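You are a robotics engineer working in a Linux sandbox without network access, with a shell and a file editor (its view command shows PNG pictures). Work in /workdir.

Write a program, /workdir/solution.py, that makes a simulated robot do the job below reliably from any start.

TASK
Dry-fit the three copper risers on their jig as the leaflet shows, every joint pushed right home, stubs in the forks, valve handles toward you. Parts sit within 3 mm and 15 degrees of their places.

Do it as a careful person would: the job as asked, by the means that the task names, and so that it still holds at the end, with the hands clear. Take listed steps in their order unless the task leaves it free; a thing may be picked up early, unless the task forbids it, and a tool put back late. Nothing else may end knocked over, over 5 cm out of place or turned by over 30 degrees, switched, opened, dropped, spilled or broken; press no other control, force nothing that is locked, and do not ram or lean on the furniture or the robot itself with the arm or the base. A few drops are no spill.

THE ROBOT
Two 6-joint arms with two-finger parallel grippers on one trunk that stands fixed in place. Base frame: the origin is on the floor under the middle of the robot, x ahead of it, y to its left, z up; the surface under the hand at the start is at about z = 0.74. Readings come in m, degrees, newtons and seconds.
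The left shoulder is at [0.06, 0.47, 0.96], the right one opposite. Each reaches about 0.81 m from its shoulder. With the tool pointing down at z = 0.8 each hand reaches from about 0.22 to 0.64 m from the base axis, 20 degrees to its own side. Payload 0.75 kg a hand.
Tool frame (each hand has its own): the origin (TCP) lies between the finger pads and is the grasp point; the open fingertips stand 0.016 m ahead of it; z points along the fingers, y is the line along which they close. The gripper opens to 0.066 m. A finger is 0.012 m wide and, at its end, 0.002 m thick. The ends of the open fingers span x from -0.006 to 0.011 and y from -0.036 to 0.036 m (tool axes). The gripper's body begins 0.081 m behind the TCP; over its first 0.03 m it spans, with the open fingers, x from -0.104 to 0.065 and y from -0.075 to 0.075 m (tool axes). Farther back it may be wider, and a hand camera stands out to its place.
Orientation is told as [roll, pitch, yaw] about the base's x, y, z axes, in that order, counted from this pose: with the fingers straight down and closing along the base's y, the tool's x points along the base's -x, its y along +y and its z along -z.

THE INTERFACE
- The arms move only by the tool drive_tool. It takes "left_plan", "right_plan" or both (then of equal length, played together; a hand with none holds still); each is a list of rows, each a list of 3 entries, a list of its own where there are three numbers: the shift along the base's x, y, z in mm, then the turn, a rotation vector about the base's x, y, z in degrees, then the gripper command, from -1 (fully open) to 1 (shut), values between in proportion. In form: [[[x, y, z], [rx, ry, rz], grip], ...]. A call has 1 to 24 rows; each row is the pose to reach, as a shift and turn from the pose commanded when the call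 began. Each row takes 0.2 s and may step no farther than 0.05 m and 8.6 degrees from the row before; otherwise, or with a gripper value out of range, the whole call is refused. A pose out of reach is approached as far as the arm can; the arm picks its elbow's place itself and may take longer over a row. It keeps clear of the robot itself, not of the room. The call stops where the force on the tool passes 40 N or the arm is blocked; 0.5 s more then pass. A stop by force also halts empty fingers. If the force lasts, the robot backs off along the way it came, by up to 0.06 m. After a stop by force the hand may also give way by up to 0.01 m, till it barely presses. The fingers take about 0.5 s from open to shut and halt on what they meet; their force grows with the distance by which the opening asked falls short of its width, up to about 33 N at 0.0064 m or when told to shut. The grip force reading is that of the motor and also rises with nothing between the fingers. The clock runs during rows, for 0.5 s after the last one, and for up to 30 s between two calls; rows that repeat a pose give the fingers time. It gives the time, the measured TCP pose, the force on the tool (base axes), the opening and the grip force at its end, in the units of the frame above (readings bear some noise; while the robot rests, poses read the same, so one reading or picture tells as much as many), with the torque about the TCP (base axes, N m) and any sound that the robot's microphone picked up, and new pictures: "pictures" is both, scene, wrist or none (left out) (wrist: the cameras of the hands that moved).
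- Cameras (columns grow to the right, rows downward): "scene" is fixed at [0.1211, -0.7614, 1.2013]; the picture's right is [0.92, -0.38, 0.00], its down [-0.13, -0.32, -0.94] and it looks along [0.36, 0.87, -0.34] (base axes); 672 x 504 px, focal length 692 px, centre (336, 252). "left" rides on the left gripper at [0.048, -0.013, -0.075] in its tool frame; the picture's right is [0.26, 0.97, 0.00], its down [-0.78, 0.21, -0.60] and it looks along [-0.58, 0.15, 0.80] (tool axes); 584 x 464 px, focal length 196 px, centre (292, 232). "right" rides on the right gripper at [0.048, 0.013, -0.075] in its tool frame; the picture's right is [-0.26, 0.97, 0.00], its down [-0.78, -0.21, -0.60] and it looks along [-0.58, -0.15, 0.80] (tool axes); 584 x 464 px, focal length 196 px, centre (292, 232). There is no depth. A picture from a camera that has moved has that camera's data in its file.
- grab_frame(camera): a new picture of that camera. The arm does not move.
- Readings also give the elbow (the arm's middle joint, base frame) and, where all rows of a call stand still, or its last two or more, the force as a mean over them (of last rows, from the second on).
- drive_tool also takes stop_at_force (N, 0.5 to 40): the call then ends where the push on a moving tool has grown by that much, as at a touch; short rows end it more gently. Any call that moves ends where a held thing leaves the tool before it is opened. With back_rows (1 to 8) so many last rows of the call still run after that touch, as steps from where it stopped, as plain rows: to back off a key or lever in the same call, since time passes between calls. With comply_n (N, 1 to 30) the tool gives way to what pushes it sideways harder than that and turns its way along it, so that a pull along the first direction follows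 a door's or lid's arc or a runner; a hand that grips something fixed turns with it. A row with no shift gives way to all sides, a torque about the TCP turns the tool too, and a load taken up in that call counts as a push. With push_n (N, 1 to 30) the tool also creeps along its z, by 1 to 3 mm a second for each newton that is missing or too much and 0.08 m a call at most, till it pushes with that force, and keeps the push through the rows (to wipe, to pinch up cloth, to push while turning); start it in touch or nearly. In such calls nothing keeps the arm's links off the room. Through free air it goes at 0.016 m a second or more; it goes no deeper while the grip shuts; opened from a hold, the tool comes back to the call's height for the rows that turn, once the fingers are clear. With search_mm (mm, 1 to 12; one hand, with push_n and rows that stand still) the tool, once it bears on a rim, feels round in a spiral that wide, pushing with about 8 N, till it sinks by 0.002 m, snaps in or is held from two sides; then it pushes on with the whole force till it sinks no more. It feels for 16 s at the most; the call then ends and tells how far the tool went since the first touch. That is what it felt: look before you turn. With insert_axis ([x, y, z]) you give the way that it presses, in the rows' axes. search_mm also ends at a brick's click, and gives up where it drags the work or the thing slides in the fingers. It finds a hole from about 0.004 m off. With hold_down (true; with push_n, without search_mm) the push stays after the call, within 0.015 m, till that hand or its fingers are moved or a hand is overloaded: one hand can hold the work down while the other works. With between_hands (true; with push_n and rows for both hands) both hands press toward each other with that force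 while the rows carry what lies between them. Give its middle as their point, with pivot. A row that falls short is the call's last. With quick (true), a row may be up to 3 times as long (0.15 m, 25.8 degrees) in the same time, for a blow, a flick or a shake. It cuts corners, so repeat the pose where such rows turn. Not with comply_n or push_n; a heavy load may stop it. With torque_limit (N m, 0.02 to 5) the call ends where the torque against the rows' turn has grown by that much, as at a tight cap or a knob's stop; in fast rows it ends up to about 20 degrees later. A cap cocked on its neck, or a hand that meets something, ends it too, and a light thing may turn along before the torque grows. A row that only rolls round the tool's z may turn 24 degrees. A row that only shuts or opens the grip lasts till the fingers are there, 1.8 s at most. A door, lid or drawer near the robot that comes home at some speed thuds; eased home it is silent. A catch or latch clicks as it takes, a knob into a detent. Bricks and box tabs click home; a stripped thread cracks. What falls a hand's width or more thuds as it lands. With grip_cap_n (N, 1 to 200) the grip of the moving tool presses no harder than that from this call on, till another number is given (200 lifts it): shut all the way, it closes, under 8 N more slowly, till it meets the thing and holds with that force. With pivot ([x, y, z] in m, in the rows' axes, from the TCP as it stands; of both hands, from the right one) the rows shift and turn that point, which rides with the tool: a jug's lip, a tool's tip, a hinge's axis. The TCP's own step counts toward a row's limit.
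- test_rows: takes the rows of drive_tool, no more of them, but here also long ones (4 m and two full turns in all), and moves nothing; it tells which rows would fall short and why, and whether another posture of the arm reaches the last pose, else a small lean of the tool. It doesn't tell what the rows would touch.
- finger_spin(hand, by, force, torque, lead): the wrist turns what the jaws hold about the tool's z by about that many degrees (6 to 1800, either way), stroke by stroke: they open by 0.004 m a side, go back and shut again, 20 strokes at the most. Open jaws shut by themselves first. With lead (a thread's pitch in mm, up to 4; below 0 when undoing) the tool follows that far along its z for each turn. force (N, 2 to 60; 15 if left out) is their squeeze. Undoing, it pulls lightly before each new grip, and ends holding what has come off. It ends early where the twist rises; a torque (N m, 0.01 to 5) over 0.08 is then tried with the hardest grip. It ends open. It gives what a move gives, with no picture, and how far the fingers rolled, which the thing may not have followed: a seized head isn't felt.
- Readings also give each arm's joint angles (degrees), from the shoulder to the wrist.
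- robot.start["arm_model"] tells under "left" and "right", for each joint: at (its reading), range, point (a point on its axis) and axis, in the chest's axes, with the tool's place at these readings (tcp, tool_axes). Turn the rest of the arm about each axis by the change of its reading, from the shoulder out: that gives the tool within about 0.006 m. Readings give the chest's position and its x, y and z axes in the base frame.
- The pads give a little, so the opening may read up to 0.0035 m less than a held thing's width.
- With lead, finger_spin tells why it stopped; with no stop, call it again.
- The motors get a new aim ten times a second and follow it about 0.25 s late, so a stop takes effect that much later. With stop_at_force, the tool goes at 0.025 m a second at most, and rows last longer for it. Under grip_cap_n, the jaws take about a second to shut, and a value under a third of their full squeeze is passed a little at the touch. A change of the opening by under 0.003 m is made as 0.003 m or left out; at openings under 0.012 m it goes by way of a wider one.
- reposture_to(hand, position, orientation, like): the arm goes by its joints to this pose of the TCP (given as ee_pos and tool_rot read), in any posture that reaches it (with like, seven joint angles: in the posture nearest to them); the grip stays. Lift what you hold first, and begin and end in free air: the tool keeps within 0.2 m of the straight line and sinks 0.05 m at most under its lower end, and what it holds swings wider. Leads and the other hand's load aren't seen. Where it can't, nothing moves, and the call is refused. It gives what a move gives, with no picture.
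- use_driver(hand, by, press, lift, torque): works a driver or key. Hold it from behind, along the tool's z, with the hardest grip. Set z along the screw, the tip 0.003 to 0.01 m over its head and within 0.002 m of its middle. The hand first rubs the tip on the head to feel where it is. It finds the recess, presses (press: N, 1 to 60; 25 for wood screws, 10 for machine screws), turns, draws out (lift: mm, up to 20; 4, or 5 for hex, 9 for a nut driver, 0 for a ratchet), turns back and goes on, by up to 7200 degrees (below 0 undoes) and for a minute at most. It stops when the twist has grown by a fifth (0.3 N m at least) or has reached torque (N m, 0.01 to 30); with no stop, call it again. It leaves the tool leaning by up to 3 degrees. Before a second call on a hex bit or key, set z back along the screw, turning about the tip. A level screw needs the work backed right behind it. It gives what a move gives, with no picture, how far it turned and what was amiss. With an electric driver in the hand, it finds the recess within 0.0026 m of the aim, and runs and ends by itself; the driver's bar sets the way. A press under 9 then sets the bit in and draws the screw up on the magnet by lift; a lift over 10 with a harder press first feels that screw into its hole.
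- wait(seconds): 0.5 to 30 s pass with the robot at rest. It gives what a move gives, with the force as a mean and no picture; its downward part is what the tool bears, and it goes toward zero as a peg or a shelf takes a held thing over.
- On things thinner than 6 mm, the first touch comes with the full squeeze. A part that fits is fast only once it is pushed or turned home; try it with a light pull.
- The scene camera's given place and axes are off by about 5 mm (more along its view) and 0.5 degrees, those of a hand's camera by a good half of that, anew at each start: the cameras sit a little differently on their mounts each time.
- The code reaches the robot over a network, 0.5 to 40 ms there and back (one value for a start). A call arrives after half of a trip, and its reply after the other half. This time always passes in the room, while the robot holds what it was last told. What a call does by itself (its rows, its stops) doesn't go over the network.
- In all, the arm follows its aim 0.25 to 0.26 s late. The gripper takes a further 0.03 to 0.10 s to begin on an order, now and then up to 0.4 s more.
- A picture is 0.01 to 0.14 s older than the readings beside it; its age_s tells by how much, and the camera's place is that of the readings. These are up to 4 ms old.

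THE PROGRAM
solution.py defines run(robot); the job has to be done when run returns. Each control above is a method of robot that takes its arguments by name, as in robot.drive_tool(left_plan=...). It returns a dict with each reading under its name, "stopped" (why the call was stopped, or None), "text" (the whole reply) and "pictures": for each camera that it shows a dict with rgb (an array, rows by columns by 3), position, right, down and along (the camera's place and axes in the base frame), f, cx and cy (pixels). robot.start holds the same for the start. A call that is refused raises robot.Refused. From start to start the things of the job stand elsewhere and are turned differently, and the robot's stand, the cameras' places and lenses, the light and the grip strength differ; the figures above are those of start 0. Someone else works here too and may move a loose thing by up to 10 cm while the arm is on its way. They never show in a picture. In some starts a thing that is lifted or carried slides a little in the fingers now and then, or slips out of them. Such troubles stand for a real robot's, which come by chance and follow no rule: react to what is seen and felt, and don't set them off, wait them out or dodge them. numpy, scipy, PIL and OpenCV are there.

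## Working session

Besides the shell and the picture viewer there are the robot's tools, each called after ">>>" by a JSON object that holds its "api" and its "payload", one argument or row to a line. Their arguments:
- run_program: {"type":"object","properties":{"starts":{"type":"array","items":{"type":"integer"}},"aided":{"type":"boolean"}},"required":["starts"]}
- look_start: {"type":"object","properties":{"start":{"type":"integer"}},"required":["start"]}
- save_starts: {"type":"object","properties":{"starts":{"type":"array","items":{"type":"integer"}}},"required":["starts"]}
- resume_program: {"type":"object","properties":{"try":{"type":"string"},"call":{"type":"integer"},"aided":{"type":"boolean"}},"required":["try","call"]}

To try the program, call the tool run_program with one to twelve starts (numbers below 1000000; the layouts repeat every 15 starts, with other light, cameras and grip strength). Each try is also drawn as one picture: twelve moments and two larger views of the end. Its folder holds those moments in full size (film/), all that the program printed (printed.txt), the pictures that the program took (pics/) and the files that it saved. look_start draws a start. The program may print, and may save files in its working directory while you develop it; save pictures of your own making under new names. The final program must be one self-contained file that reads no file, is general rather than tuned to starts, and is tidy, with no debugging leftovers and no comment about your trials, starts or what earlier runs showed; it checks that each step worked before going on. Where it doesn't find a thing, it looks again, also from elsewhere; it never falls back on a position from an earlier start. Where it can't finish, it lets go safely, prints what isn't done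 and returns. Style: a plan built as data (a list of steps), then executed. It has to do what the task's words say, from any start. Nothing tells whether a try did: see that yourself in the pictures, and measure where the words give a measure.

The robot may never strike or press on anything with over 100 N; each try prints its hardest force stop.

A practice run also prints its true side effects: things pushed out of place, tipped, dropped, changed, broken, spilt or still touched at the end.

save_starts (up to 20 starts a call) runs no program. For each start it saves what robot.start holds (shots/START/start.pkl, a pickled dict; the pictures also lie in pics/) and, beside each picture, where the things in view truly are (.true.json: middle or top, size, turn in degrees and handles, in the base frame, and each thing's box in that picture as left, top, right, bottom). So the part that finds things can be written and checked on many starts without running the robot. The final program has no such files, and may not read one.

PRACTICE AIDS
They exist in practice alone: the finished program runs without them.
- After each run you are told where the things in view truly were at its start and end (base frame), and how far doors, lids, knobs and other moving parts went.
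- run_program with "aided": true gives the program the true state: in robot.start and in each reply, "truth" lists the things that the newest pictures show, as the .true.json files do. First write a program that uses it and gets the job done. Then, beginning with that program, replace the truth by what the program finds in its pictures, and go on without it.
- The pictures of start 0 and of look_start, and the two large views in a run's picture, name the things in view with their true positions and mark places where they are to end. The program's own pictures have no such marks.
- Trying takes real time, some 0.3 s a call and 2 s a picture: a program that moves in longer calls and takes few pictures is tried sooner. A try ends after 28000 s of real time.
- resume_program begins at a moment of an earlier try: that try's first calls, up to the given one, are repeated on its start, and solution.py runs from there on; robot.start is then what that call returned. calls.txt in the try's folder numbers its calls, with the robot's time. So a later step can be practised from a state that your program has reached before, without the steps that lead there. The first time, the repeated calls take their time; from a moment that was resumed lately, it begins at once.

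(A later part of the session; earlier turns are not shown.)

```bash
cd /workdir; cat src/b_shapes.py
```

```text
# ---------------------------------------------------------------- solids
# A solid tells its distance from points, whether it hides them, its surface, and its outline as seen from an eye.

class Rod:
    """A cylinder from a to b. `lines` names its visible edges: s sides, a and b rims, A and B bores."""

    def __init__(self, a, b, diameter, lines="sab", bore=0):
        self.a, self.b, self.lines = np.array(a) * MM, np.array(b) * MM, lines
        self.radius, self.bore, self.length = diameter * MM / 2, bore * MM / 2, norm(self.b - self.a)
        self.axis = unit(self.b - self.a)
        self.across = np.linalg.svd(self.axis[None])[2][1:]
        self.corners = np.vstack([end + self.radius * self.ring(1, 0.4) for end in (self.a, self.b)])

    def ring(self, radius, step):
        t = np.linspace(0, 2 * np.pi, max(8, int(2 * np.pi * radius / step)), endpoint=False)
        return np.c_[np.cos(t), np.sin(t)] @ self.across

    def surface(self, step):
        ring = self.ring(self.radius, step)
        return np.vstack([c + self.radius * ring for c in np.linspace(self.a, self.b, int(self.length / step) + 2)]
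                         + [c + self.radius / 2 * ring[::2] for c in (self.a, self.b)])

    def distance(self, points):
        d = points - self.a
        along = d @ self.axis
        side = np.sqrt(np.maximum(np.einsum("ij,ij->i", d, d) - along ** 2, 0)) - self.radius
        end = np.abs(along - self.length / 2) - self.length / 2
        return np.minimum(np.maximum(side, end), 0) + np.sqrt(np.maximum(side, 0) ** 2 + np.maximum(end, 0) ** 2)

    def hides(self, points, eye, grow):
        o, d = points - self.a, eye - points
        o_along, d_along = o @ self.axis, d @ self.axis + 1e-12
        o, d = o - o_along[..., None] * self.axis, d - d_along[..., None] * self.axis
        a, b, c = (d * d).sum(-1) + 1e-15, (o * d).sum(-1), (o * o).sum(-1) - (self.radius + grow) ** 2
        root = np.sqrt(np.maximum(b * b - a * c, 0))
        t0, t1 = (-grow - o_along) / d_along, (self.length + grow - o_along) / d_along
        enter = np.maximum((-b - root) / a, np.minimum(t0, t1))
        leave = np.minimum((-b + root) / a, np.maximum(t0, t1))
        return np.maximum(enter, 0) < np.minimum(leave, 1)

    def outline(self, eye, step):
        """Pairs of points on the edges and the edges' directions there."""
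        toward = eye - self.a - (eye - self.a) @ self.axis * self.axis
        if "s" in self.lines and norm(toward) > 1.2 * self.radius:
            c, toward = self.radius / norm(toward), unit(toward)
            n = max(2, int(self.length / step))
            spine = self.a + np.outer((np.arange(n) + 0.5) / n, self.b - self.a)
            for sign in (1, -1):
                out = c * toward + sign * np.sqrt(1 - c * c) * np.cross(self.axis, toward)
                yield spine + self.radius * out, np.tile(self.axis, (n, 1))
        for key in self.lines.replace("s", ""):
            radius = self.radius if key.islower() else self.bore
            ring = self.ring(radius, step)
            yield (self.a if key in "aA" else self.b) + radius * ring, np.cross(self.axis, ring)


class Hull:
    """The convex hull of some corners."""

    def __init__(self, corners, lines=True):
        self.corners, self.lines = np.array(corners, float) * MM, lines
        hull = ConvexHull(self.corners)
        self.planes, self.faces = np.unique(hull.equations.round(7), axis=0), self.corners[hull.simplices]
        self.edges = [self.corners[np.delete(hull.simplices[i], k)]
                      for i, others in enumerate(hull.neighbors) for k, j in enumerate(others)
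                      if i < j and hull.equations[i, :3] @ hull.equations[j, :3] < 0.95]

    def surface(self, step):
        u, v = grid(*[np.linspace(0, 1, int(2 * np.ptp(self.corners, axis=0).max() / step) + 2)] * 2)
        points = np.vstack([self.corners] + [np.linspace(a, b, 60) for a, b in self.edges]
                           + [np.c_[u, v, 1 - u - v][u + v <= 1] @ face for face in self.faces])
        return points[np.unique((points / step).round(), axis=0, return_index=True)[1]]

    def distance(self, points):
        return (self.planes[:, :3] @ points.T + self.planes[:, 3:]).max(0)

    def hides(self, points, eye, grow):
        height = points @ self.planes[:, :3].T + self.planes[:, 3] - grow
        slope = (eye - points) @ self.planes[:, :3].T + 1e-12
        t = -height / slope
        return np.where(slope < 0, t, 0).max(-1).clip(0) < np.where(slope > 0, t, 1).min(-1).clip(max=1)

    def outline(self, eye, step):
        for a, b in self.edges if self.lines else ():
            n = int(norm(b - a) / step)
            if n:
                yield a + np.outer((np.arange(n) + 0.5) / n, b - a), np.tile(unit(b - a), (n, 1))


def box(xs, ys, zs, lines=True):
    return Hull(list(itertools.product(xs, ys, zs)), lines)


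def upright(z0, z1, diameter, lines="sab", bore=0):
    return Rod((0, 0, z0), (0, 0, z1), diameter, lines, bore)


class Shape:
    """A union of solids. When it moves, points `step` mm apart stand for it and keep `pad` mm of extra room."""

    def __init__(self, *solids, step=4, pad=0):
        self.solids, self.step, self.pad = solids, step * MM, pad * MM
        self.shows = any(s.lines for s in solids)
        corners = np.vstack([s.corners for s in solids])
        self.middle, self.half = (corners.min(0) + corners.max(0)) / 2, np.ptp(corners, axis=0) / 2

    @cached_property
    def skin(self):
        points = np.vstack([s.surface(self.step) for s in self.solids])
        return points[self.distance(points) > -0.5 * MM]

    @cached_property
    def bunches(self):
        bunches = [self.skin]
        while len(bunches[0]) > 20:
            bunches = [half for b in bunches for half in np.array_split(b[b[:, np.ptp(b, axis=0).argmax()].argsort()], 2)]
        return np.array([np.resize(b, (20, 3)) for b in bunches])

    def distance(self, points):
        return np.min([s.distance(points) for s in self.solids], axis=0)

    def hides(self, T, points, eye, grow):
        back = inv(T)
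        points, eye = apply(back, points), apply(back, eye)
        near = norm(np.cross(self.middle - eye, unit(points - eye))) < norm(self.half) + 3 * MM
        if near.any():
            eye = np.broadcast_to(eye, points.shape)[near]
            near[near] = np.any([s.hides(points[near], eye, grow) for s in self.solids], axis=0)
        return near

    def outline(self, T, eye, step):
        eye = apply(inv(T), eye)
        points, directions = zip(*[line for s in self.solids for line in s.outline(eye, step)])
        return apply(T, np.vstack(points)), np.vstack(directions) @ T[:3, :3].T


class Thing:
    """A shape at a place."""

    def __init__(self, name, shape, T):
        self.name, self.shape, self.T = name, shape, T

    @property
    def middle(self):
        return apply(self.T, self.shape.middle)


def clearance(movers, things, enough):
    """How far, up to `enough`, shapes stay from the things. `movers` pairs each shape with its frames."""
    frames = np.stack([T for _, T in movers], 1)
    owner = np.repeat(np.arange(len(movers)), [len(shape.bunches) for shape, _ in movers])
    bunches, pads = np.vstack([shape.bunches for shape, _ in movers]), np.array([s.pad for s, _ in movers])[owner]
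    radii = norm(bunches - bunches.mean(1, keepdims=True)).max(1) + pads
    centres = np.hstack([shape.bunches.mean(1) @ np.swapaxes(T[:, :3, :3], 1, 2) + T[:, None, :3, 3] for shape, T in movers])
    room = np.full(len(frames), enough)
    for thing in things if len(frames) else ():
        back, shape = inv(thing.T), thing.shape
        local = apply(back, centres.reshape(-1, 3)).reshape(centres.shape)
        x, y, z = np.moveaxis(np.abs(local - shape.middle) - shape.half, -1, 0)
        i, k = np.nonzero((np.maximum(np.maximum(x, y), z) - radii < room[:, None]) & (room[:, None] > -5 * MM))
        if len(i):
            close = shape.distance(local[i, k]) - radii[k] < room[i]
            i, k = i[close], k[close]
            T = back @ frames[i, owner[k]]
            points = bunches[k] @ np.swapaxes(T[:, :3, :3], 1, 2) + T[:, None, :3, 3]
            np.minimum.at(room, i, shape.distance(points.reshape(-1, 3)).reshape(-1, 20).min(1) - pads[k])
    return room


def hidden(points, eye, things, grow=0):
    return np.any([t.shape.hides(t.T, points, eye, grow) for t in things] + [np.zeros(points.shape[:-1], bool)], axis=0)


# ---------------------------------------------------------------- the gripper (tool frame, mm)

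FINGERS = [Shape(Hull([(x * k, sign * y, z) for k in (1, -1) for x, ys, z in (
    (5.3, (0.8, 3), 16), (28, (6.6, 27), -50), (20, (8, 27), -76)) for y in ys])) for sign in (1, -1)]
PALM = Shape(box((-25, 25), (-75, 75), (-100, -76)), box((25, 65), (-28, 28), (-105, -68)),
             box((-110, -25), (-22, 22), (-140, -85)), box((-35, 35), (-40, 40), (-235, -100)), step=11, pad=4)
FOREARM = Shape(Rod((0, 0, 0), (-300, 0, 0), 70), step=22, pad=10)
OPEN = 0.066


def hand(T, opening):
    """The gripper's shapes with their frames."""
    return [(PALM, T)] + [(finger, T @ shift(np.multiply.outer(opening, side * Y / 2)))
                          for finger, side in zip(FINGERS, (1, -1))]


# ---------------------------------------------------------------- the kit (mm)

SOCKET, PIPE, BORE, SLEEVE = 12.7, 15.9, 14.0, 17.3
RISERS = {"hot": 80, "cold": 0, "return": -80}
COLLAR, BOARD, LEG = 22, 18, 28.5


class Kind(Shape):
    """A kind of part. Its origin is the middle of the end that goes on first, and it goes on along its -z.

    `holds` are the round places to take it by (middle, axis, diameter), `flip` turns it into its own likeness,
    and `rests` are the ways it stands or lies on the bench.
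    """

    def __init__(self, solids, holds, rests, flip=None, round=True):
        super().__init__(*solids)
        self.holds, self.round = holds, round
        self.likenesses = np.array([np.eye(4)] + ([] if flip is None else [flip]))
        self.rests = [frame(R, -(R @ self.middle) * (1, 1, 0) - Z * (self.skin @ R[2]).min()) for R in rests]

    @cached_property
    def grasps(self):
        """The ways to hold the part with no other touch: tool frame, width held, and the middle of the hold."""
        rows = []
        for middle, axis, diameter in self.holds:
            spin, lean, depth = grid([0] if self.round else np.arange(0, 360, 10), np.arange(-170, 181, 10), (2, 9))
            R = swing(Z, axis) @ turn(2, spin * DEG) @ leaning(0, lean * DEG, 0)
            rows += [(T, diameter * MM, middle * MM) for T in frame(R, (middle - R[:, :, 2] * depth[:, None]) * MM)]
        grasps = np.rec.array(rows, dtype=[("tool", float, (4, 4)), ("width", float), ("middle", float, 3)])
        for back, wider, need in ((0, 0, -0.3), (0, 10, 2), (15, 10, 2), (30, 10, 2)):
            movers = hand(grasps.tool @ shift(-back * MM * Z), grasps.width + wider * MM)
            grasps = grasps[clearance(movers, [Thing("", self, np.eye(4))], 3 * MM) > need * MM]
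        return grasps


STANDING, LYING, FLAT = np.eye(3), turn(1, np.pi / 2), turn(0, np.pi / 2)


def on_axis(heights, diameter):
    return [(z * Z, Z, diameter) for z in heights]


def end_for_end(length):
    return frame(turn(0, np.pi), length * MM * Z)


def tube(length, rests):
    return Kind([upright(0, length, PIPE, "sabAB", BORE)], on_axis(np.arange(length - 6, 10, -7), PIPE),
                rests, end_for_end(length))


def tee():
    return Kind([upright(0, SOCKET, SLEEVE, "saA", 16), upright(SOCKET, 50 - SOCKET, 16.2, "s"),
                 upright(50 - SOCKET, 50, SLEEVE, "sbB", 16), Rod((0, 0, 25), (SOCKET - 25, 0, 25), 16.2, "s"),
                 Rod((SOCKET - 25, 0, 25), (-25, 0, 25), SLEEVE, "sbB", 16)],
                on_axis((6, 44), SLEEVE) + [(np.array([-19, 0, 25]), X, SLEEVE)], [FLAT, STANDING], end_for_end(50), False)


def elbow():
    t, r = np.linspace(0, np.pi / 2, 5), LEG - SOCKET
    bend = np.c_[r * np.cos(t) - r, 0 * t, SOCKET + r * np.sin(t)]
    return Kind([upright(0, SOCKET, SLEEVE, "saA", 16), Rod((-r, 0, LEG), (-LEG, 0, LEG), SLEEVE, "sbB", 16)]
                + [Rod(a, b, 16.2, "s") for a, b in zip(bend, bend[1:])],
                on_axis([7], SLEEVE) + [(np.array([7 - LEG, 0, LEG]), X, SLEEVE)], [FLAT],
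                frame(np.array([Z, -Y, X]), LEG * MM * (Z - X)), False)


def valve():
    return Kind([upright(0, 13, 22, "sa"), upright(13, 36, 27, ""), upright(36, 49, 22, "sbB", 16),
                 box((-33, -16), (-7, 7), (17.5, 31.5)), box((-34, -21), (-3, 3), (4.5, 44.5))],
                on_axis((7, 43), 22), [STANDING, FLAT], end_for_end(49), False)


def arrester():
    return Kind([upright(0, 20, PIPE, "sa"), upright(20, 25, 21, ""), upright(25, 40, 26, "sb"),
                 upright(40, 56, 26, "sb"), upright(56, 69, 26, "s"), upright(69, 75, 23, ""), upright(75, 80, 15, "")],
                on_axis((33, 42, 52, 62), 26), [STANDING, LYING])


JIG = Shape(box((-80, 35), (-120, 120), (-BOARD, 0)),
            *[box((-50, -46), y + np.array(ys), zs) for y in RISERS.values()
              for ys, zs in (((-14, 14), (0, 79)), ((-14, -9), (79, 94)), ((9, 14), (79, 94)))])
FLANGE = Shape(upright(0, 4, 48, "b"), upright(4, COLLAR, 22.3, "sbB", 16))
KINDS = {
    "medium tube": tube(65, [STANDING, LYING]), "long tube": tube(95, [LYING]),
    "short tube": tube(45, [STANDING, LYING]), "tee": tee(), "elbow": elbow(),
    "cap": Kind([upright(0, 14.5, SLEEVE)], on_axis([8], SLEEVE), [STANDING, LYING]),
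    "red valve": valve(), "blue valve": valve(), "arrester": arrester(),
}

# What stands fixed round the jig, in the jig's frame: the bench, the tube rack and cradle, and the next stations.
BENCH = Shape(box((-312, 500), (-900, 900), (-60, -BOARD), False))
RACK = Shape(box((-152, 32), (152, 238), (-BOARD, 10)))
CRADLE = Shape(box((-120, 12), (-220, -160), (-BOARD, -12)))
NEIGHBOURS = Shape(box((-140, 50), (305, 400), (-BOARD, 65), False), box((-280, 110), (400, 700), (-BOARD, 150), False),
                   box((-280, -200), (330, 400), (-BOARD, 20), False), box((-285, -150), (-370, -262), (-BOARD, 18), False),
                   box((-95, 90), (-700, -280), (-BOARD, 45), False))
PLINTH = Shape(box((-300, 205), (-700, 700), (0, 840), False))
```

```bash
cd /workdir; cat src/c_arms.py src/d_vision.py
```

```text
# ---------------------------------------------------------------- driving soft joints

STIFFNESS = np.array([95.0, 265, 250, 52, 130, 30])
MOMENTS = (5.7, 2.3, 0.9)
PARK = np.radians([0, -20, 100, 0, 80, 0])


class Arm:
    """One arm. `q` is where its joints truly stand, `aim` what the robot has been told, as it counts them."""

    def __init__(self, name, reading):
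        self.name, self.sign = name, 1 if name == "right" else -1
        self.shoulder = np.array([0.06, -0.47 * self.sign, 0.96])
        self.offset, self.mount = np.zeros(6), np.zeros(6)
        self.friction = np.radians([0.25, 0.8, 0.45, 0.06, 0.05, 0.3])
        self.doubt = np.tile(np.diag([0.5, 0.1]) ** 2 * DEG ** 2, (6, 1, 1))
        self.opening, self.held, self.grip = OPEN, None, None
        self.read(reading)
        self.aim = self.counted - self.sag(self.counted)
        picture = reading["pictures"][name]
        axes = Rotation.from_matrix(np.array([picture[key] for key in ("right", "down", "along")]).T).as_matrix()
        self.lens = inv(self.read_pose) @ frame(axes, picture["position"])

    def read(self, reading):
        def get(key):
            return np.array(reading[f"{self.name}_{key}"], float)

        coarse = np.radians(get("joint angles"))[[0, 1, 3, 4, 5, 6]] * [self.sign, 1, 1, self.sign, 1, self.sign]
        R = Rotation.from_euler("xyz", get("tool_rot"), degrees=True).as_matrix() @ leaning(0, 0, 0)
        self.read_pose = frame(R, get("ee_pos"))
        self.counted = coarse
        J = self.jacobian(coarse) / np.array([0.1 * MM] * 3 + [0.04 * DEG] * 3)[:, None]
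        miss = twist_between(self.pose(coarse), self.read_pose) / np.array([0.1 * MM] * 3 + [0.04 * DEG] * 3)
        self.counted = coarse + np.linalg.solve(J.T @ J + np.eye(6) / (0.04 * DEG) ** 2, J.T @ miss)
        self.width = float(get("width"))
        if self.held:
            self.held.T = self.pose() @ self.grip

    @property
    def q(self):
        return self.counted + self.offset

    def pose(self, q=None):
        return chain(self.shoulder, self.q if q is None else q)[0]

    def camera(self, q=None):
        return self.pose(q) @ twisted(self.lens, self.mount)

    def movers(self, q, opening, load=True):
        """The shapes of forearm, gripper and load, with their frames in the postures q."""
        T, points, axes = chain(self.shoulder, q)
        along, across = axes[..., 3, :], axes[..., 4, :]
        forearm = frame(np.stack([along, across, np.cross(along, across)], -1), points[..., 3, :])
        return hand(T, opening) + [(FOREARM, forearm)] + ([(self.held.shape, T @ self.grip)] if load and self.held else [])

    def things(self, q=None):
        return [Thing(self.name, shape, T) for shape, T in self.movers(self.q if q is None else q, self.width, False)]

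    def solve(self, T):
        return inverse(self.shoulder, T)

    def jacobian(self, q, point=(0, 0, 0)):
        T, points, axes = chain(self.shoulder, q)
        return np.vstack([np.cross(axes, apply(T, point) - points).T, axes.T])

    def sag(self, q):
        """How far the arm's weight bends each joint."""
        T, points, axes = chain(self.shoulder, q)
        links = (points[..., 2, :] - points[..., 1, :], points[..., 3, :] - points[..., 2, :], T[..., :3, 2])
        return sum(moment * (axes * np.cross(unit(link), -Z)[..., None, :]).sum(-1) * (np.arange(6) < joints)
                   for link, moment, joints in zip(links, MOMENTS, (2, 3, 6))) / STIFFNESS

    def line(self, T, start=None):
        """Postures along the straight line to the tool frame T."""
        q = self.q if start is None else start
        A = self.pose(q)
        x = twist_between(A, T)
        n = int(max(norm(x[:3]) / (8 * MM), norm(x[3:]) / (4 * DEG))) + 1
        path = self.solve(np.array([twisted(A, x * (i + 1) / n) for i in range(n)]))
        if not np.abs(np.diff(np.vstack([q, path]), axis=0)).max() < 45 * DEG:
            raise Trouble(f"the {self.name} arm cannot follow a straight line there")
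        return path

    def trim(self, T, point, axis=Z, slack=0.3 * MM):
        """A posture close by that puts a point of the tool as T does. Stiff joints stay put where they can."""
        across = np.eye(3) - np.outer(axis, axis)
        W = block_diag(across / (0.25 * MM) + np.outer(axis, axis) / slack, np.eye(3) / (0.8 * DEG))
        options = []
        for moving in itertools.product((False, True), repeat=3):
            q, use = self.q, np.array(moving + (True,) * 3)
            for _ in range(3):
                A = self.pose(q)
                miss = W @ np.r_[apply(T, point) - apply(A, point), twist_between(A, T)[3:]]
                J = (W @ self.jacobian(q, point))[:, use]
                damping = 1 / (8 * DEG) ** 2
                step = np.linalg.solve(J.T @ J + damping * np.eye(use.sum()), J.T @ miss + damping * (self.q - q)[use])
                q[use] += step
            options.append((((miss - J @ step) ** 2).sum() + np.dot(moving, (1, 1, 2)), q))
        return min(options, key=lambda option: option[0])[1]

    def schedule(self, path, pace, push):
        """Aims that make the joints follow a path against their friction and exert a force at its end."""
        knots = np.vstack([self.q, path])
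        count = (np.abs(np.diff(knots, axis=0)).max(1) / (2 * DEG)).astype(int) + 1
        fine = np.vstack([knots[:1]] + [np.linspace(a, b, n + 1)[1:] for a, b, n in zip(knots, knots[1:], count)])
        T = self.pose(fine)
        steps = np.max([norm(np.diff(T[:, :3, 3], axis=0)) / pace,
                        norm(to_rotvec(T[1:, :3, :3] @ np.swapaxes(T[:-1, :3, :3], 1, 2))) / min(7 * DEG, pace / 0.15),
                        np.abs(np.diff(fine, axis=0)).max(1) / (10 * DEG)], axis=0)
        s = np.r_[0, np.cumsum(steps + 1e-9)]
        n = int(s[-1]) + 2
        speed = np.minimum(np.minimum(np.arange(1, n + 1) / 1.5, np.arange(n, 0, -1) / 2.5), 1)
        at = np.cumsum(speed) / speed.sum() * s[-1]
        rows = np.stack([np.interp(at, s, column) for column in fine.T], 1)
        moves = np.diff(np.vstack([self.q, rows]), axis=0)
        ways, way = [], np.zeros(6)
        for move in moves:
            way = np.where(np.abs(move) > 1e-5, np.sign(move), way)
            ways.append(way)
        way = way * (np.ptp(fine, axis=0) > 0.02 * DEG)
        ways = np.array(ways) * np.abs(way)
        extra = self.aim + self.sag(self.counted) - self.counted
        aims = []

        def add(q, wanted, rate):
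            nonlocal extra
            gap = wanted - extra
            extra = extra + gap / max(1, np.abs(gap).max() / rate)
            aims.append(q - self.offset - self.sag(q - self.offset) + extra)
            return np.abs(gap).max() > rate

        load = 0 if push is None else self.jacobian(rows[-1], push[1])[:3].T @ push[0] / STIFFNESS
        while pace < 20 * MM and add(self.q, self.friction * ways[0] + load, 0.5 * DEG):
            pass
        for q, sense in zip(rows, ways):
            add(q, self.friction * sense + load, 0.8 * DEG)
        while add(rows[-1], self.friction * way + load, 0.5 * DEG):
            pass
        if push is None:
            add(rows[-1], self.friction * way, 0.5 * DEG)
            while add(rows[-1], 0, 0.3 * DEG):
                pass
        return np.array(aims), way

    def learn(self, start, goal, way):
        """After a free move: correct the record of the aim and of the friction by where the joints came to rest."""
        drift = 0.06 * DEG + 0.01 * min(np.abs(goal - start).max(), 30 * DEG)
        self.doubt[:, 0, 0] += drift ** 2
        for j in np.nonzero(way)[0]:
            miss = self.q[j] - goal[j]
            if abs(self.q[j] - start[j]) > 0.06 * DEG or miss * way[j] < -0.1 * DEG:
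                h = np.array([1, -way[j]])
                gain = self.doubt[j] @ h / (h @ self.doubt[j] @ h + (0.12 * DEG) ** 2)
                self.doubt[j] -= np.outer(gain, h @ self.doubt[j])
                self.aim[j] += gain[0] * miss
                self.friction[j] = np.clip(self.friction[j] + gain[1] * np.clip(miss, -0.5 * DEG, 0.5 * DEG), 0, 1.6 * DEG)
        rest = self.counted - self.sag(self.counted)
        self.aim = np.clip(self.aim, rest - self.friction - 0.3 * DEG, rest + self.friction + 0.3 * DEG)


class Body:
    """Both arms, and the calls that move them."""

    def __init__(self, robot):
        self.robot = robot
        self.left, self.right = self.arms = [Arm(name, robot.start) for name in ("left", "right")]

    def other(self, arm):
        return self.left if arm is self.right else self.right

    def play(self, aims, **options):
        """Send rows of aims; tells why the robot stopped early, if it did."""
        count = max(map(len, aims.values()))
        for first in range(0, count, 24):
            plans = {}
            for arm, rows in aims.items():
                rows = rows[np.minimum(np.arange(first, min(first + 24, count)), len(rows) - 1)]
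                origin, arm.aim = arm.pose(arm.aim), rows[-1].copy()
                twists = [twist_between(origin, T) for T in arm.pose(rows)]
                plans[arm.name + "_plan"] = [[(x[:3] / MM).tolist(), (x[3:] / DEG).tolist(), 1 - 2 * arm.opening / OPEN]
                                             for x in twists]
            reply = self.robot.drive_tool(**plans, **options)
            for arm in self.arms:
                arm.read(reply)
            stop = reply["stopped"] or next((key for key in reply if "out of reach" in key), None)
            if stop:
                for arm in aims:
                    arm.aim = arm.counted - (0 if "measured one" in stop else arm.sag(arm.counted))
                    arm.doubt[:, 0, 0] += (0.5 * DEG) ** 2
                return stop
        return None

    def move(self, paths, pace=30 * MM, push=None, free=True):
        """Follow joint paths at `pace` per row. `push` is a force and the point of the tool that exerts it."""
        starts = {arm: arm.q for arm in paths}
        plans = {arm: arm.schedule(np.atleast_2d(path), pace, push) for arm, path in paths.items()}
        stop = self.play({arm: aims for arm, (aims, _) in plans.items()})
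        if stop:
            raise Trouble(stop)
        for arm, path in paths.items():
            if free and push is None:
                arm.learn(starts[arm], np.atleast_2d(path)[-1], plans[arm][1])

    def set_jaws(self, arm, opening):
        arm.opening = opening
        self.play({arm: np.tile(arm.aim, (2, 1))})


# ---------------------------------------------------------------- pictures

TONES = np.float32([[0.2, 1.6, 0.5], [0.2, -1.6, 0.5], [0.2, 0, -1]])


def project(T, focus, points):
    """Where a camera at T sees points, in pixels from the picture's centre."""
    local = placed(inv(T), points)
    return focus * local[..., :2] / np.maximum(local[..., 2:], 1e-4)


def sample(image, pixels):
    flat = pixels.reshape(-1, 2).astype(np.float32)
    padded = np.pad(flat, ((0, -len(flat) % 1024), (0, 0))).reshape(-1, 1024, 2)
    values = cv2.remap(image, padded, None, cv2.INTER_LINEAR, borderMode=cv2.BORDER_REPLICATE)
    return values.reshape(-1, *image.shape[2:])[:len(flat)].reshape(pixels.shape[:-1] + image.shape[2:])


class View:
    """A hand camera's picture, where it was taken from, and the parts of the robot that stood in it."""

    def __init__(self, picture, arm, other):
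        self.rgb, self.focus, self.centre = picture["rgb"], picture["f"], np.array([picture["cx"], picture["cy"]]) - 0.5
        self.arm, self.counted, self.T = arm, arm.counted, arm.camera()
        self.screens = arm.things()[1:3] + other.things()

    @cached_property
    def tones(self):
        return np.log(cv2.GaussianBlur(self.rgb.astype(np.float32), (0, 0), 0.6) + 20) @ TONES

    @property
    def eye(self):
        return self.T[:3, 3]

    def pixels(self, points):
        return project(self.T, self.focus, points) + self.centre

    def frames(self, points):
        return (np.abs(project(self.T, self.focus, points)) < self.centre - 4).all(-1)

    def edges(self, thing, things, reach, step):
        """Search across a thing's visible outline: its points, their pixels per metre, and the edges near them."""
        points, directions = thing.shape.outline(thing.T, self.eye, step)
        seen = self.frames(points)
        for screens, grow in (([thing], -0.25 * MM), (self.screens, 1.5 * MM), ([t for t in things if t is not thing], 0)):
            if seen.any():
                seen[seen] = ~hidden(points[seen], self.eye, screens, grow)
        if seen.sum() < 3:
            return None
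        points, at = points[seen], self.pixels(points[seen])
        along = unit(self.pixels(points + 1e-4 * directions[seen]) - at)
        across = along[:, ::-1] * (1, -1)
        gain = np.stack([((self.pixels(points + 1e-4 * e) - at) * across).sum(1) / 1e-4 for e in np.eye(3)], 1)
        steps = np.arange(-reach - 1, reach + 1.25, 0.5)
        line = at[:, None] + steps[:, None] * across[:, None]
        tones = sum(sample(self.tones, line + k * along[:, None]) for k in (-1, 0, 1)) / 3
        slope = norm(tones[:, 2:] - tones[:, :-2])
        before, here, after = slope[:, :-2], slope[:, 1:-1], slope[:, 2:]
        peak = (here >= before) & (here > after)
        offsets = steps[2:-2] + peak * 0.25 * (before - after) / np.minimum(before - 2 * here + after, -1e-6)
        return points, gain, offsets, peak * here ** 2 / (here ** 2 + 0.06 ** 2)


def spread(axes, mm, degrees, lever=(0, 0, 0)):
    """Root of a frame's covariance: shifts along and turns about the axes, through a point at `lever` from it."""
    root = block_diag(axes * np.multiply(mm, MM), axes * np.multiply(degrees, DEG))
    root[:3, 3:] = np.cross(lever, root[3:, 3:].T).T
    return root


def fit(views, things, loose, shaky=(1, 0.25), reach=12):
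    """Move the loose things (each with its spread), and the views a little, till outlines lie on edges.

    Tells for each loose thing the share of its outline that was found and its remaining spread.
    """
    movers = list(loose) + views
    roots = list(loose.values()) + [spread(np.eye(3), *shaky)] * len(views)
    starts, state = [m.T for m in movers], np.zeros(6 * len(movers))
    slots = {m: slice(6 * i, 6 * i + 6) for i, m in enumerate(movers)}
    for span in (reach, 4):
        rows = []
        for view, thing in itertools.product(views, things):
            found = thing.shape.shows and view.edges(thing, things, span, (1.5 if thing in loose else 4) * MM)
            if found:
                points, gain, offsets, weights = found
                J = np.zeros((len(points), len(state)))
                for m, sign in ((view, -1), (thing, 1)):
                    if m in slots:
                        J[:, slots[m]] = sign * np.c_[gain, np.cross(points - m.T[:3, 3], gain)] @ roots[movers.index(m)]
                rows.append((J, offsets, weights, np.full(len(J), movers.index(thing) if thing in loose else -1)))
        if not rows:
            return {thing: (0, root) for thing, root in loose.items()}
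        J, offsets, weights, owner = map(np.concatenate, zip(*rows))

        def relax(step, use, part, blurs):
            j, o, w, step = J[use], offsets[use], weights[use], step.copy()
            for blur in blurs:
                misses = o - (j @ step)[:, None]
                pull = w * np.exp(-0.5 * (misses / blur) ** 2)
                total = pull.sum(1)
                scaled = j[:, part].T * (0.5 / (total + 0.2))
                H = (scaled * total) @ j[:, part] + np.eye(len(scaled))
                step[part] += np.linalg.solve(H, scaled @ (pull * misses).sum(1) - (state + step)[part])
            return np.log1p(5 * total.clip(max=1)).sum() - ((state + step)[part] ** 2).sum(), step, H, total

        step = relax(0 * state, owner < 0, slice(None), (2, 2, 1.5, 1.5, 1, 1) if span == reach else (1,))[1]
        for i, thing in enumerate(loose if span == reach else ()):
            use, shifts = owner == i, np.arange(-span, span + 0.1, 0.25)
            merit = np.log1p(5 * (weights[use, :, None] * np.exp(-0.3 * (offsets[use, :, None] - shifts) ** 2)).max(1))
            guesses = np.tile(step, (1500, 1))
            guesses[:, slots[thing]] = 1.2 * RNG.normal(size=(1500, 6))
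            at = np.clip(np.rint((guesses @ J[use].T + span) * 4), 0, len(shifts) - 1).astype(int)
            score = merit[np.arange(use.sum()), at].sum(1) - (guesses ** 2).sum(1)
            step = max((relax(guess, use, slots[thing], (1.5, 1.5, 1, 1, 0.8, 0.8, 0.8))
                        for guess in guesses[np.argsort(-score)[:10]]), key=lambda result: result[0])[1]
        _, step, H, total = relax(step, owner > -2, slice(None), (1, 1, 0.8, 0.8, 0.7, 0.7))
        state = state + step
        for m, start, root in zip(movers, starts, roots):
            m.T = twisted(start, root @ state[slots[m]])
    doubt = np.linalg.inv(H)
    return {thing: (total[owner == i].clip(max=1).sum() / ((owner == i).sum() + 5),
                    roots[i] @ np.linalg.cholesky(doubt[slots[thing], slots[thing]])) for i, thing in enumerate(loose)}
```

```bash
cd /workdir; cat src/e_survey.py src/f_plan.py src/g_job.py
```

```text
# ---------------------------------------------------------------- calibrating the arms

def match_features(views):
    """Features seen twice: the numbers of the two views, and the rays in their cameras' axes."""
    sift, found = cv2.SIFT_create(2500, contrastThreshold=0.02, enable_precise_upscale=True), []
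    for view in views:
        grey = cv2.cvtColor(view.rgb, cv2.COLOR_RGB2GRAY)
        dark = cv2.morphologyEx((grey < 0.45 * np.median(grey)).astype(np.uint8), cv2.MORPH_OPEN, np.ones((9, 9)))
        keys, marks = sift.detectAndCompute(grey, 1 - cv2.dilate(dark, np.ones((11, 11))))
        rays = np.c_[(np.array([key.pt for key in keys]) - view.centre) / view.focus, np.ones(len(keys))]
        found.append((unit(rays), np.sqrt(marks / marks.sum(1, keepdims=True))))
    pairs, rays = [], []
    for (a, (rays_a, marks_a)), (b, (rays_b, marks_b)) in itertools.combinations(enumerate(found), 2):
        alike, rows = marks_a @ marks_b.T, np.arange(len(marks_a))
        best = alike.argmax(1)
        first, mutual = alike[rows, best], alike.argmax(0)[best] == rows
        alike[rows, best] = 0
        sure = mutual & (1 - first < 0.5 * (1 - alike.max(1)))
        pairs.append(np.tile((a, b), (sure.sum(), 1)))
        rays.append(np.stack([rays_a[sure], rays_b[best[sure]]], 1))
    return np.vstack(pairs), np.vstack(rays)


def calibrate(arms, views):
    """Find the joints' offsets and the cameras' mounts that make matching rays meet. Gives the points where they do."""
    pairs, rays = match_features(views)
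    scale = np.tile([2 * DEG] * 6 + [3 * MM] * 3 + [0.3 * DEG] * 3, 2)

    def cast(state):
        for arm, values in zip(arms, (state * scale).reshape(2, 12)):
            arm.offset, arm.mount = values[:6], values[6:]
        for view in views:
            view.T = view.arm.camera(view.counted + view.arm.offset)
        T = np.array([view.T for view in views])[pairs]
        return T[..., :3, 3], np.einsum("nkij,nkj->nki", T[..., :3, :3], rays)

    def misses(state):
        eyes, ways = cast(state)
        normals = np.cross(unit(eyes[:, 1] - eyes[:, 0])[:, None], ways)
        return (normals[:, 0] * ways[:, 1]).sum(1) / norm(norm(normals))

    state, crowd = np.zeros(24), np.bincount(pairs @ (len(views), 1))[pairs @ (len(views), 1)]
    for blur in np.geomspace(3 * DEG, 0.1 * DEG, 14):
        miss = misses(state)
        J = np.stack([(misses(state + 1e-3 * e) - miss) / 1e-3 for e in np.eye(24)], 1)
        weighted = J.T / ((blur ** 2 + miss ** 2) ** 2 / blur ** 2 * (1 + crowd / 30))
        state -= np.linalg.solve(weighted @ J + np.eye(24), weighted @ miss + state)
    sound = np.abs(misses(state)) < 0.15 * DEG
    if sound.sum() < 500:
        raise Trouble("too few features match between the pictures")
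    eyes, ways = (a[sound] for a in cast(state))
    normal = np.cross(ways[:, 0], ways[:, 1])
    depth = (np.cross(eyes[:, 1] - eyes[:, 0], ways[:, 1]) * normal).sum(1) / (normal * normal).sum(1)
    return (eyes[:, 0] + depth[:, None] * ways[:, 0])[(norm(normal) > 0.2) & (depth > 0.05)]


# ---------------------------------------------------------------- finding the furniture

def wedge(foot, ys):
    """The room taken by a leaflet that leans back from a line on the bench."""
    return Hull([(foot + x, y, z) for x, z in ((0, -BOARD), (300, -BOARD), (300, 270), (166, 270)) for y in ys], False)


SIDE_LEAFLETS = Shape(wedge(100, (310, 800)), wedge(75, (-800, -270)))
LEAFLET = Shape(wedge(-2, (-300, 300)))


def find_leaflet(points, jig):
    """The frame of the leaflet's foot, from the printed features behind the jig."""
    points = apply(inv(jig), points)
    points = points[(points[:, 0] > 0.04) & (np.abs(points[:, 1]) < 0.25) & (np.abs(points[:, 2] - 0.12) < 0.12)]
    yaw, foot = grid(np.arange(-25, 25, 0.5) * DEG, np.arange(0.02, 0.3, 2 * MM))
    ahead = np.c_[np.cos(yaw), np.sin(yaw)] @ points[:, :2].T - (points[:, 2] + BOARD * MM) * np.tan(30 * DEG)
    best = np.exp(-((ahead - foot[:, None]) / (4 * MM)) ** 2).sum(1).argmax()
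    return jig @ frame(turn(2, yaw[best])) @ shift(foot[best] * X)


# ---------------------------------------------------------------- planning

BERTH = 14 * MM
GAPE = 14 * MM
BACK_OFF = 40 * MM


def route(arm, goal, things):
    """Postures that lead to the goal clear of the things: the shortest sound path through a random road map."""
    ends = np.array([arm.q, goal])
    tips, opening = arm.pose(ends)[:, :3, 3], max(arm.width, 0)
    leeway = clearance(arm.movers(ends, opening), things, BERTH) - 1.5 * MM

    def sound(q):
        need = (leeway + 0.15 * norm(arm.pose(q)[:, None, :3, 3] - tips)).min(1).clip(max=BERTH - 2 * MM)
        return clearance(arm.movers(q, opening), things, BERTH) >= need

    def between(a, b):
        travel = norm(np.diff(arm.pose(np.linspace(a, b, 6))[:, :3, 3], axis=0)).sum() + 0.12 * np.abs(b - a)[3:].max()
        return np.linspace(a, b, int(travel / (9 * MM)) + 2)

    if sound(between(*ends)).all():
        return between(*ends)[1:]
    share = np.clip(RNG.uniform(-0.4, 1.4, (240, 1)), 0, 1)
    share = np.clip(share + RNG.normal(size=(240, 6)) * share * (1 - share), 0, 1)
    T = arm.pose(ends[0] + share * (ends[1] - ends[0]))
    up, back, inward = RNG.uniform(0, 1, (3, 240, 1)) ** 2 * np.array([0.22, 0.12, 0.16])[:, None, None]
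    nodes = arm.solve(shift(up * Z - back * T[:, :3, 2] + inward * unit(arm.shoulder - T[:, :3, 3]) * (1, 1, 0)) @ T)
    nodes = np.vstack([nodes[np.isfinite(strain(nodes))], PARK])
    nodes = np.vstack([ends, nodes[sound(nodes)]])
    lengths = norm((nodes[:, None] - nodes) * (0.5, 0.5, 0.35, 0.15, 0.2, 0.1)) + 0.02
    lengths[0, 1] = lengths[1, 0] = 0
    checked = set()
    for _ in range(150):
        previous, path = dijkstra(lengths, indices=1, return_predecessors=True)[1], [0]
        if previous[0] < 0:
            break
        while path[-1] != 1:
            path.append(previous[path[-1]])
        for edge in set(zip(path, path[1:])) - checked:
            if sound(between(*nodes[list(edge)])).all():
                checked.add(edge)
            else:
                lengths[edge] = lengths[edge[::-1]] = 0
                lengths[list(edge)] *= 1.02
        if checked.issuperset(zip(path, path[1:])):
            return np.vstack([between(nodes[a], nodes[b])[1:] for a, b in zip(path, path[1:])])
    raise Trouble(f"the {arm.name} arm finds no clear way")


class Station:
    """Where a part is taken or left: the poses it may have there, their costs, and the shifts by which it leaves."""

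    def __init__(self, kind, poses, way, things, costs=0.0):
        self.kind, self.poses, self.way, self.things, self.tables = kind, poses, np.array(way), things, {}
        self.costs = costs + np.zeros(len(poses))

    def stops(self, T):
        """Tool frames on the way in and out, and how much wider than the part the jaws are there."""
        return ([(T @ shift(-back * BACK_OFF * Z), GAPE) for back in (0, 0.4, 1)]
                + [(shift(offset) @ T, 0) for offset in self.way])

    def table(self, arm):
        """Cost of each grasp at each pose, by reach alone at first, and which have been checked for room."""
        if arm not in self.tables:
            T = self.poses @ self.kind.grasps.tool[:, None]
            cost = strain(arm.solve(T))
            near = np.isfinite(cost)
            cost[near] = np.max([strain(arm.solve(stop)) for stop, _ in self.stops(T[near])], axis=0)
            self.tables[arm] = cost + self.costs, ~near
        return self.tables[arm]

    def check(self, arm, grasps):
        """Add the cost of tight room to the best poses of some grasps."""
        cost, checked = self.table(arm)
        poses = cost[grasps].argmin(1)
        grasps, poses = grasps[~checked[grasps, poses]], poses[~checked[grasps, poses]]
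        stops = self.stops(self.poses[poses] @ self.kind.grasps.tool[grasps])
        openings = np.concatenate([self.kind.grasps.width[grasps] + wider for _, wider in stops])
        movers = arm.movers(arm.solve(np.vstack([T for T, _ in stops])), openings, False)
        room = clearance(movers, self.things, 7 * MM).reshape(len(stops), -1).min(0)
        cost[grasps, poses] += np.where(room > 1 * MM, 3 * (1 - room / (7 * MM)) ** 2, np.inf)
        checked[grasps, poses] = True


def choose_grasp(arms, stations, merit, limit=np.inf):
    """The cheapest arm and grasp that serve all the stations: (cost, arm, grasp, pose index at each station)."""
    best = None
    for arm in arms:
        tables = [station.table(arm) for station in stations]
        while True:
            total = merit + sum(cost.min(1) for cost, _ in tables)
            order = np.argsort(total)[:min(40, (total < limit).sum())]
            if not len(order):
                break
            poses = [cost[order[0]].argmin() for cost, _ in tables]
            if all(checked[order[0], pose] for (_, checked), pose in zip(tables, poses)):
                limit, best = total[order[0]], (total[order[0]], arm, order[0], poses)
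                break
            for station in stations:
                station.check(arm, order)
    return best


def viewpoint(arm, probes, things, screens, taste, distances=(0.09, 0.17), count=30000):
    """A posture from which the camera sees the probes well. `taste` prices the directions toward the eye."""
    spot, lens = probes.mean(0), twisted(arm.lens, arm.mount)
    way, far = unit(RNG.normal(size=(count, 3))), RNG.uniform(*distances, count)
    eyes = spot + way * far[:, None]
    R = leaning(*RNG.uniform((-180, 0, -180), (180, 105, 180), (count, 3)).T * DEG)
    sight = lens[:3, :3] @ unit(np.c_[RNG.uniform(-0.8, 0.8, count), RNG.uniform(-0.8, 0.2, count), np.ones(count)]).T
    R = swing((R @ sight.T[..., None])[..., 0], -way) @ R
    T = frame(R, eyes - R @ lens[:3, 3])
    q = arm.solve(T)
    cost = strain(q) + taste(way) + (far / distances[0]) ** 2 + 0.15 * norm(np.nan_to_num(q) - arm.q)
    order = np.argsort(cost)[:np.isfinite(cost).sum()]
    fingers = [Thing("", shape, place) for shape, place in hand(np.eye(4), arm.width)[1:]]
    best, limit = None, np.inf
    for batch in np.array_split(order[:2400], 16):
        if not len(batch) or cost[batch[0]] > limit:
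            break
        room = clearance(arm.movers(q[batch], arm.width), things, 25 * MM)
        batch, room = batch[room > 10 * MM], room[room > 10 * MM]
        local = placed(inv(T[batch])[:, None], probes)
        unseen = (hidden(probes + 0 * local, eyes[batch, None], screens) | hidden(local, lens[:3, 3], fingers, 3 * MM)
                  | (np.abs(project(lens, 1, local)) > (1.3, 1.05)).any(-1))
        total = cost[batch] + 8 * unseen.mean(1) + (1 - room / (25 * MM)) ** 2
        if len(batch) and total.min() < limit:
            best, limit = q[batch[total.argmin()]], total.min()
    return best


# ---------------------------------------------------------------- the job

# Survey poses of the left hand (x, y, z in cm; azimuth, tilt, roll in degrees); the right hand mirrors them.
SURVEY = [(34, 18, 93, -30, 5, 0), (45, 27, 93, 20, 30, -60), (42, 14, 93, 5, 55, 0), (36, -2, 93, -20, 40, -40),
          (52, 8, 94, -15, 58, -150), (54, 22, 94, 10, 50, -160), (43, 2, 93, -55, 35, 120), (33, 8, 93, -50, 15, 90),
          (50, 8, 93, -85, 60, 0), (44, 0, 96, -75, 80, -20)]
UNSEEN = Shape(box((200, 900), (-900, 900), (700, 860), False),
               Hull([(x, y, z) for x, z in ((560, 740), (900, 740), (900, 1100), (770, 1100)) for y in (-900, 900)], False))


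class Job(Body):
    """What is known of the bench, and the skills."""

    def __init__(self, robot):
        super().__init__(robot)
        self.fixtures, self.parts = [Thing("bench", UNSEEN, np.eye(4))], []

    def things(self, *but):
        return [thing for thing in self.fixtures + self.parts if thing not in but]

    def obstacles(self, arm, *but):
        return self.things(arm.held, *but) + self.other(arm).things()

    def go(self, arm, q):
        self.move({arm: route(arm, q, self.obstacles(arm))})

    def slide(self, arm, T, pace=12 * MM):
        self.move({arm: arm.line(T)}, pace)

    def look(self, arm):
        return View(self.robot.grab_frame(camera=arm.name)["pictures"][arm.name], arm, self.other(arm))

    def photograph(self):
        self.move({arm: PARK for arm in self.arms})
        views = []
        for arm in self.arms:
            for x, y, z, azimuth, tilt, roll in SURVEY:
                R = leaning(-arm.sign * azimuth * DEG, tilt * DEG, -arm.sign * roll * DEG)
                self.go(arm, arm.solve(frame(R, np.array([x, -arm.sign * y, z]) / 100)))
                views.append(self.look(arm))
            self.go(arm, PARK)
        return views

    def furnish(self, jig, points):
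        self.jig = Thing("jig", JIG, jig)
        self.flanges = {name: Thing(name + " flange", FLANGE, jig @ shift(y * MM * Y)) for name, y in RISERS.items()}
        self.fixtures = [self.jig, *self.flanges.values(), Thing("plinth", PLINTH, np.eye(4)),
                         Thing("leaflet", LEAFLET, find_leaflet(points, jig))]
        self.fixtures += [Thing("furniture", shape, jig) for shape in (BENCH, RACK, CRADLE, NEIGHBOURS, SIDE_LEAFLETS)]

    def settle(self, arm, T, point, axis=Z, within=0.5 * MM, slack=1 * MM, tries=6):
        """Bring a point of the tool closely to where T puts it, more loosely along the axis."""
        for _ in range(tries):
            miss = apply(T, point) - apply(arm.pose(), point)
            if norm(np.cross(miss, axis)) < within and abs(miss @ axis) < slack:
                break
            self.move({arm: arm.trim(T, point, axis, slack)}, 4 * MM)

    def source(self, part, things):
        kind = part.shape
        spins = frame(turn(2, np.arange(0, 360, 10) * DEG if kind.round else np.zeros(1)))
        poses = (part.T @ kind.likenesses[:, None] @ spins).reshape(-1, 4, 4)
        return Station(kind, poses, [15 * MM * Z, 45 * MM * Z], things)

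    def target(self, kind, seat, things):
        spins = frame(turn(2, np.arange(0, 360, 5) * DEG if kind.round else np.zeros(1)))
        return Station(kind, seat @ spins, [d * MM * seat[:3, 2] for d in (-1, 13, 27)], things)

    def take(self, arm, part, grasp):
        """Pick the part up with one of its kind's grasps."""
        G = grasp.tool
        arm.opening = grasp.width + GAPE
        self.set_jaws(arm, arm.opening)
        self.go(arm, arm.solve(part.T @ G @ shift(-BACK_OFF * Z)))
        view = self.look(arm)
        share, _ = fit([view], [part], {part: spread(np.eye(3), (3, 3, 0.7), (0.5, 0.5, 0.1 if part.shape.round else 4))}, (0.01, 0.01))[part]
        self.slide(arm, part.T @ G)
        self.settle(arm, part.T @ G, np.zeros(3), (part.T @ G)[:3, 2], 1.2 * MM, 1.5 * MM, 2)
        self.set_jaws(arm, 0)
        arm.held, arm.grip = part, inv(arm.pose()) @ part.T
        self.slide(arm, shift(45 * MM * Z) @ arm.pose())
        return view, share

    def watch(self, arm, part, base, seat, avoid=()):
        """Put the other hand where it sees the joint from the side, across the holding hand's own line of sight."""
        observer, axis = self.other(arm), seat[:3, 2]
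        tool, mouth = seat @ inv(arm.grip), seat[:3, 3] + SOCKET * MM * axis
        stops = [shift(d * MM * axis) @ tool for d in (0, 27)] + [tool @ shift(-BACK_OFF * Z)]
        holder = [thing for T in stops for thing in arm.things(arm.solve(T))]
        ring = np.c_[np.cos(np.arange(6) * np.pi / 3), np.sin(np.arange(6) * np.pi / 3), np.zeros(6)] * 9 * MM
        probes = np.vstack([apply(seat, ring + z * MM * Z) for z in (6, 12, 18, 24)])
        sights = [unit(np.cross(axis, np.cross(eye - mouth, axis))) for eye in (arm.camera(arm.solve(tool))[:3, 3], *avoid)]
        ghost = Thing(part.name, part.shape, shift(18 * MM * axis) @ seat)
        q = viewpoint(observer, probes, self.things(part) + holder + [ghost],
                      self.things(part, base) + arm.things(arm.solve(shift(16 * MM * axis) @ tool)),
                      lambda way: 4 * (way @ axis - 0.15) ** 2 + sum(4 * (way @ sight) ** 2 for sight in sights))
        if q is None:
            raise Trouble("no place to watch the joint from")
        self.go(observer, q)
```

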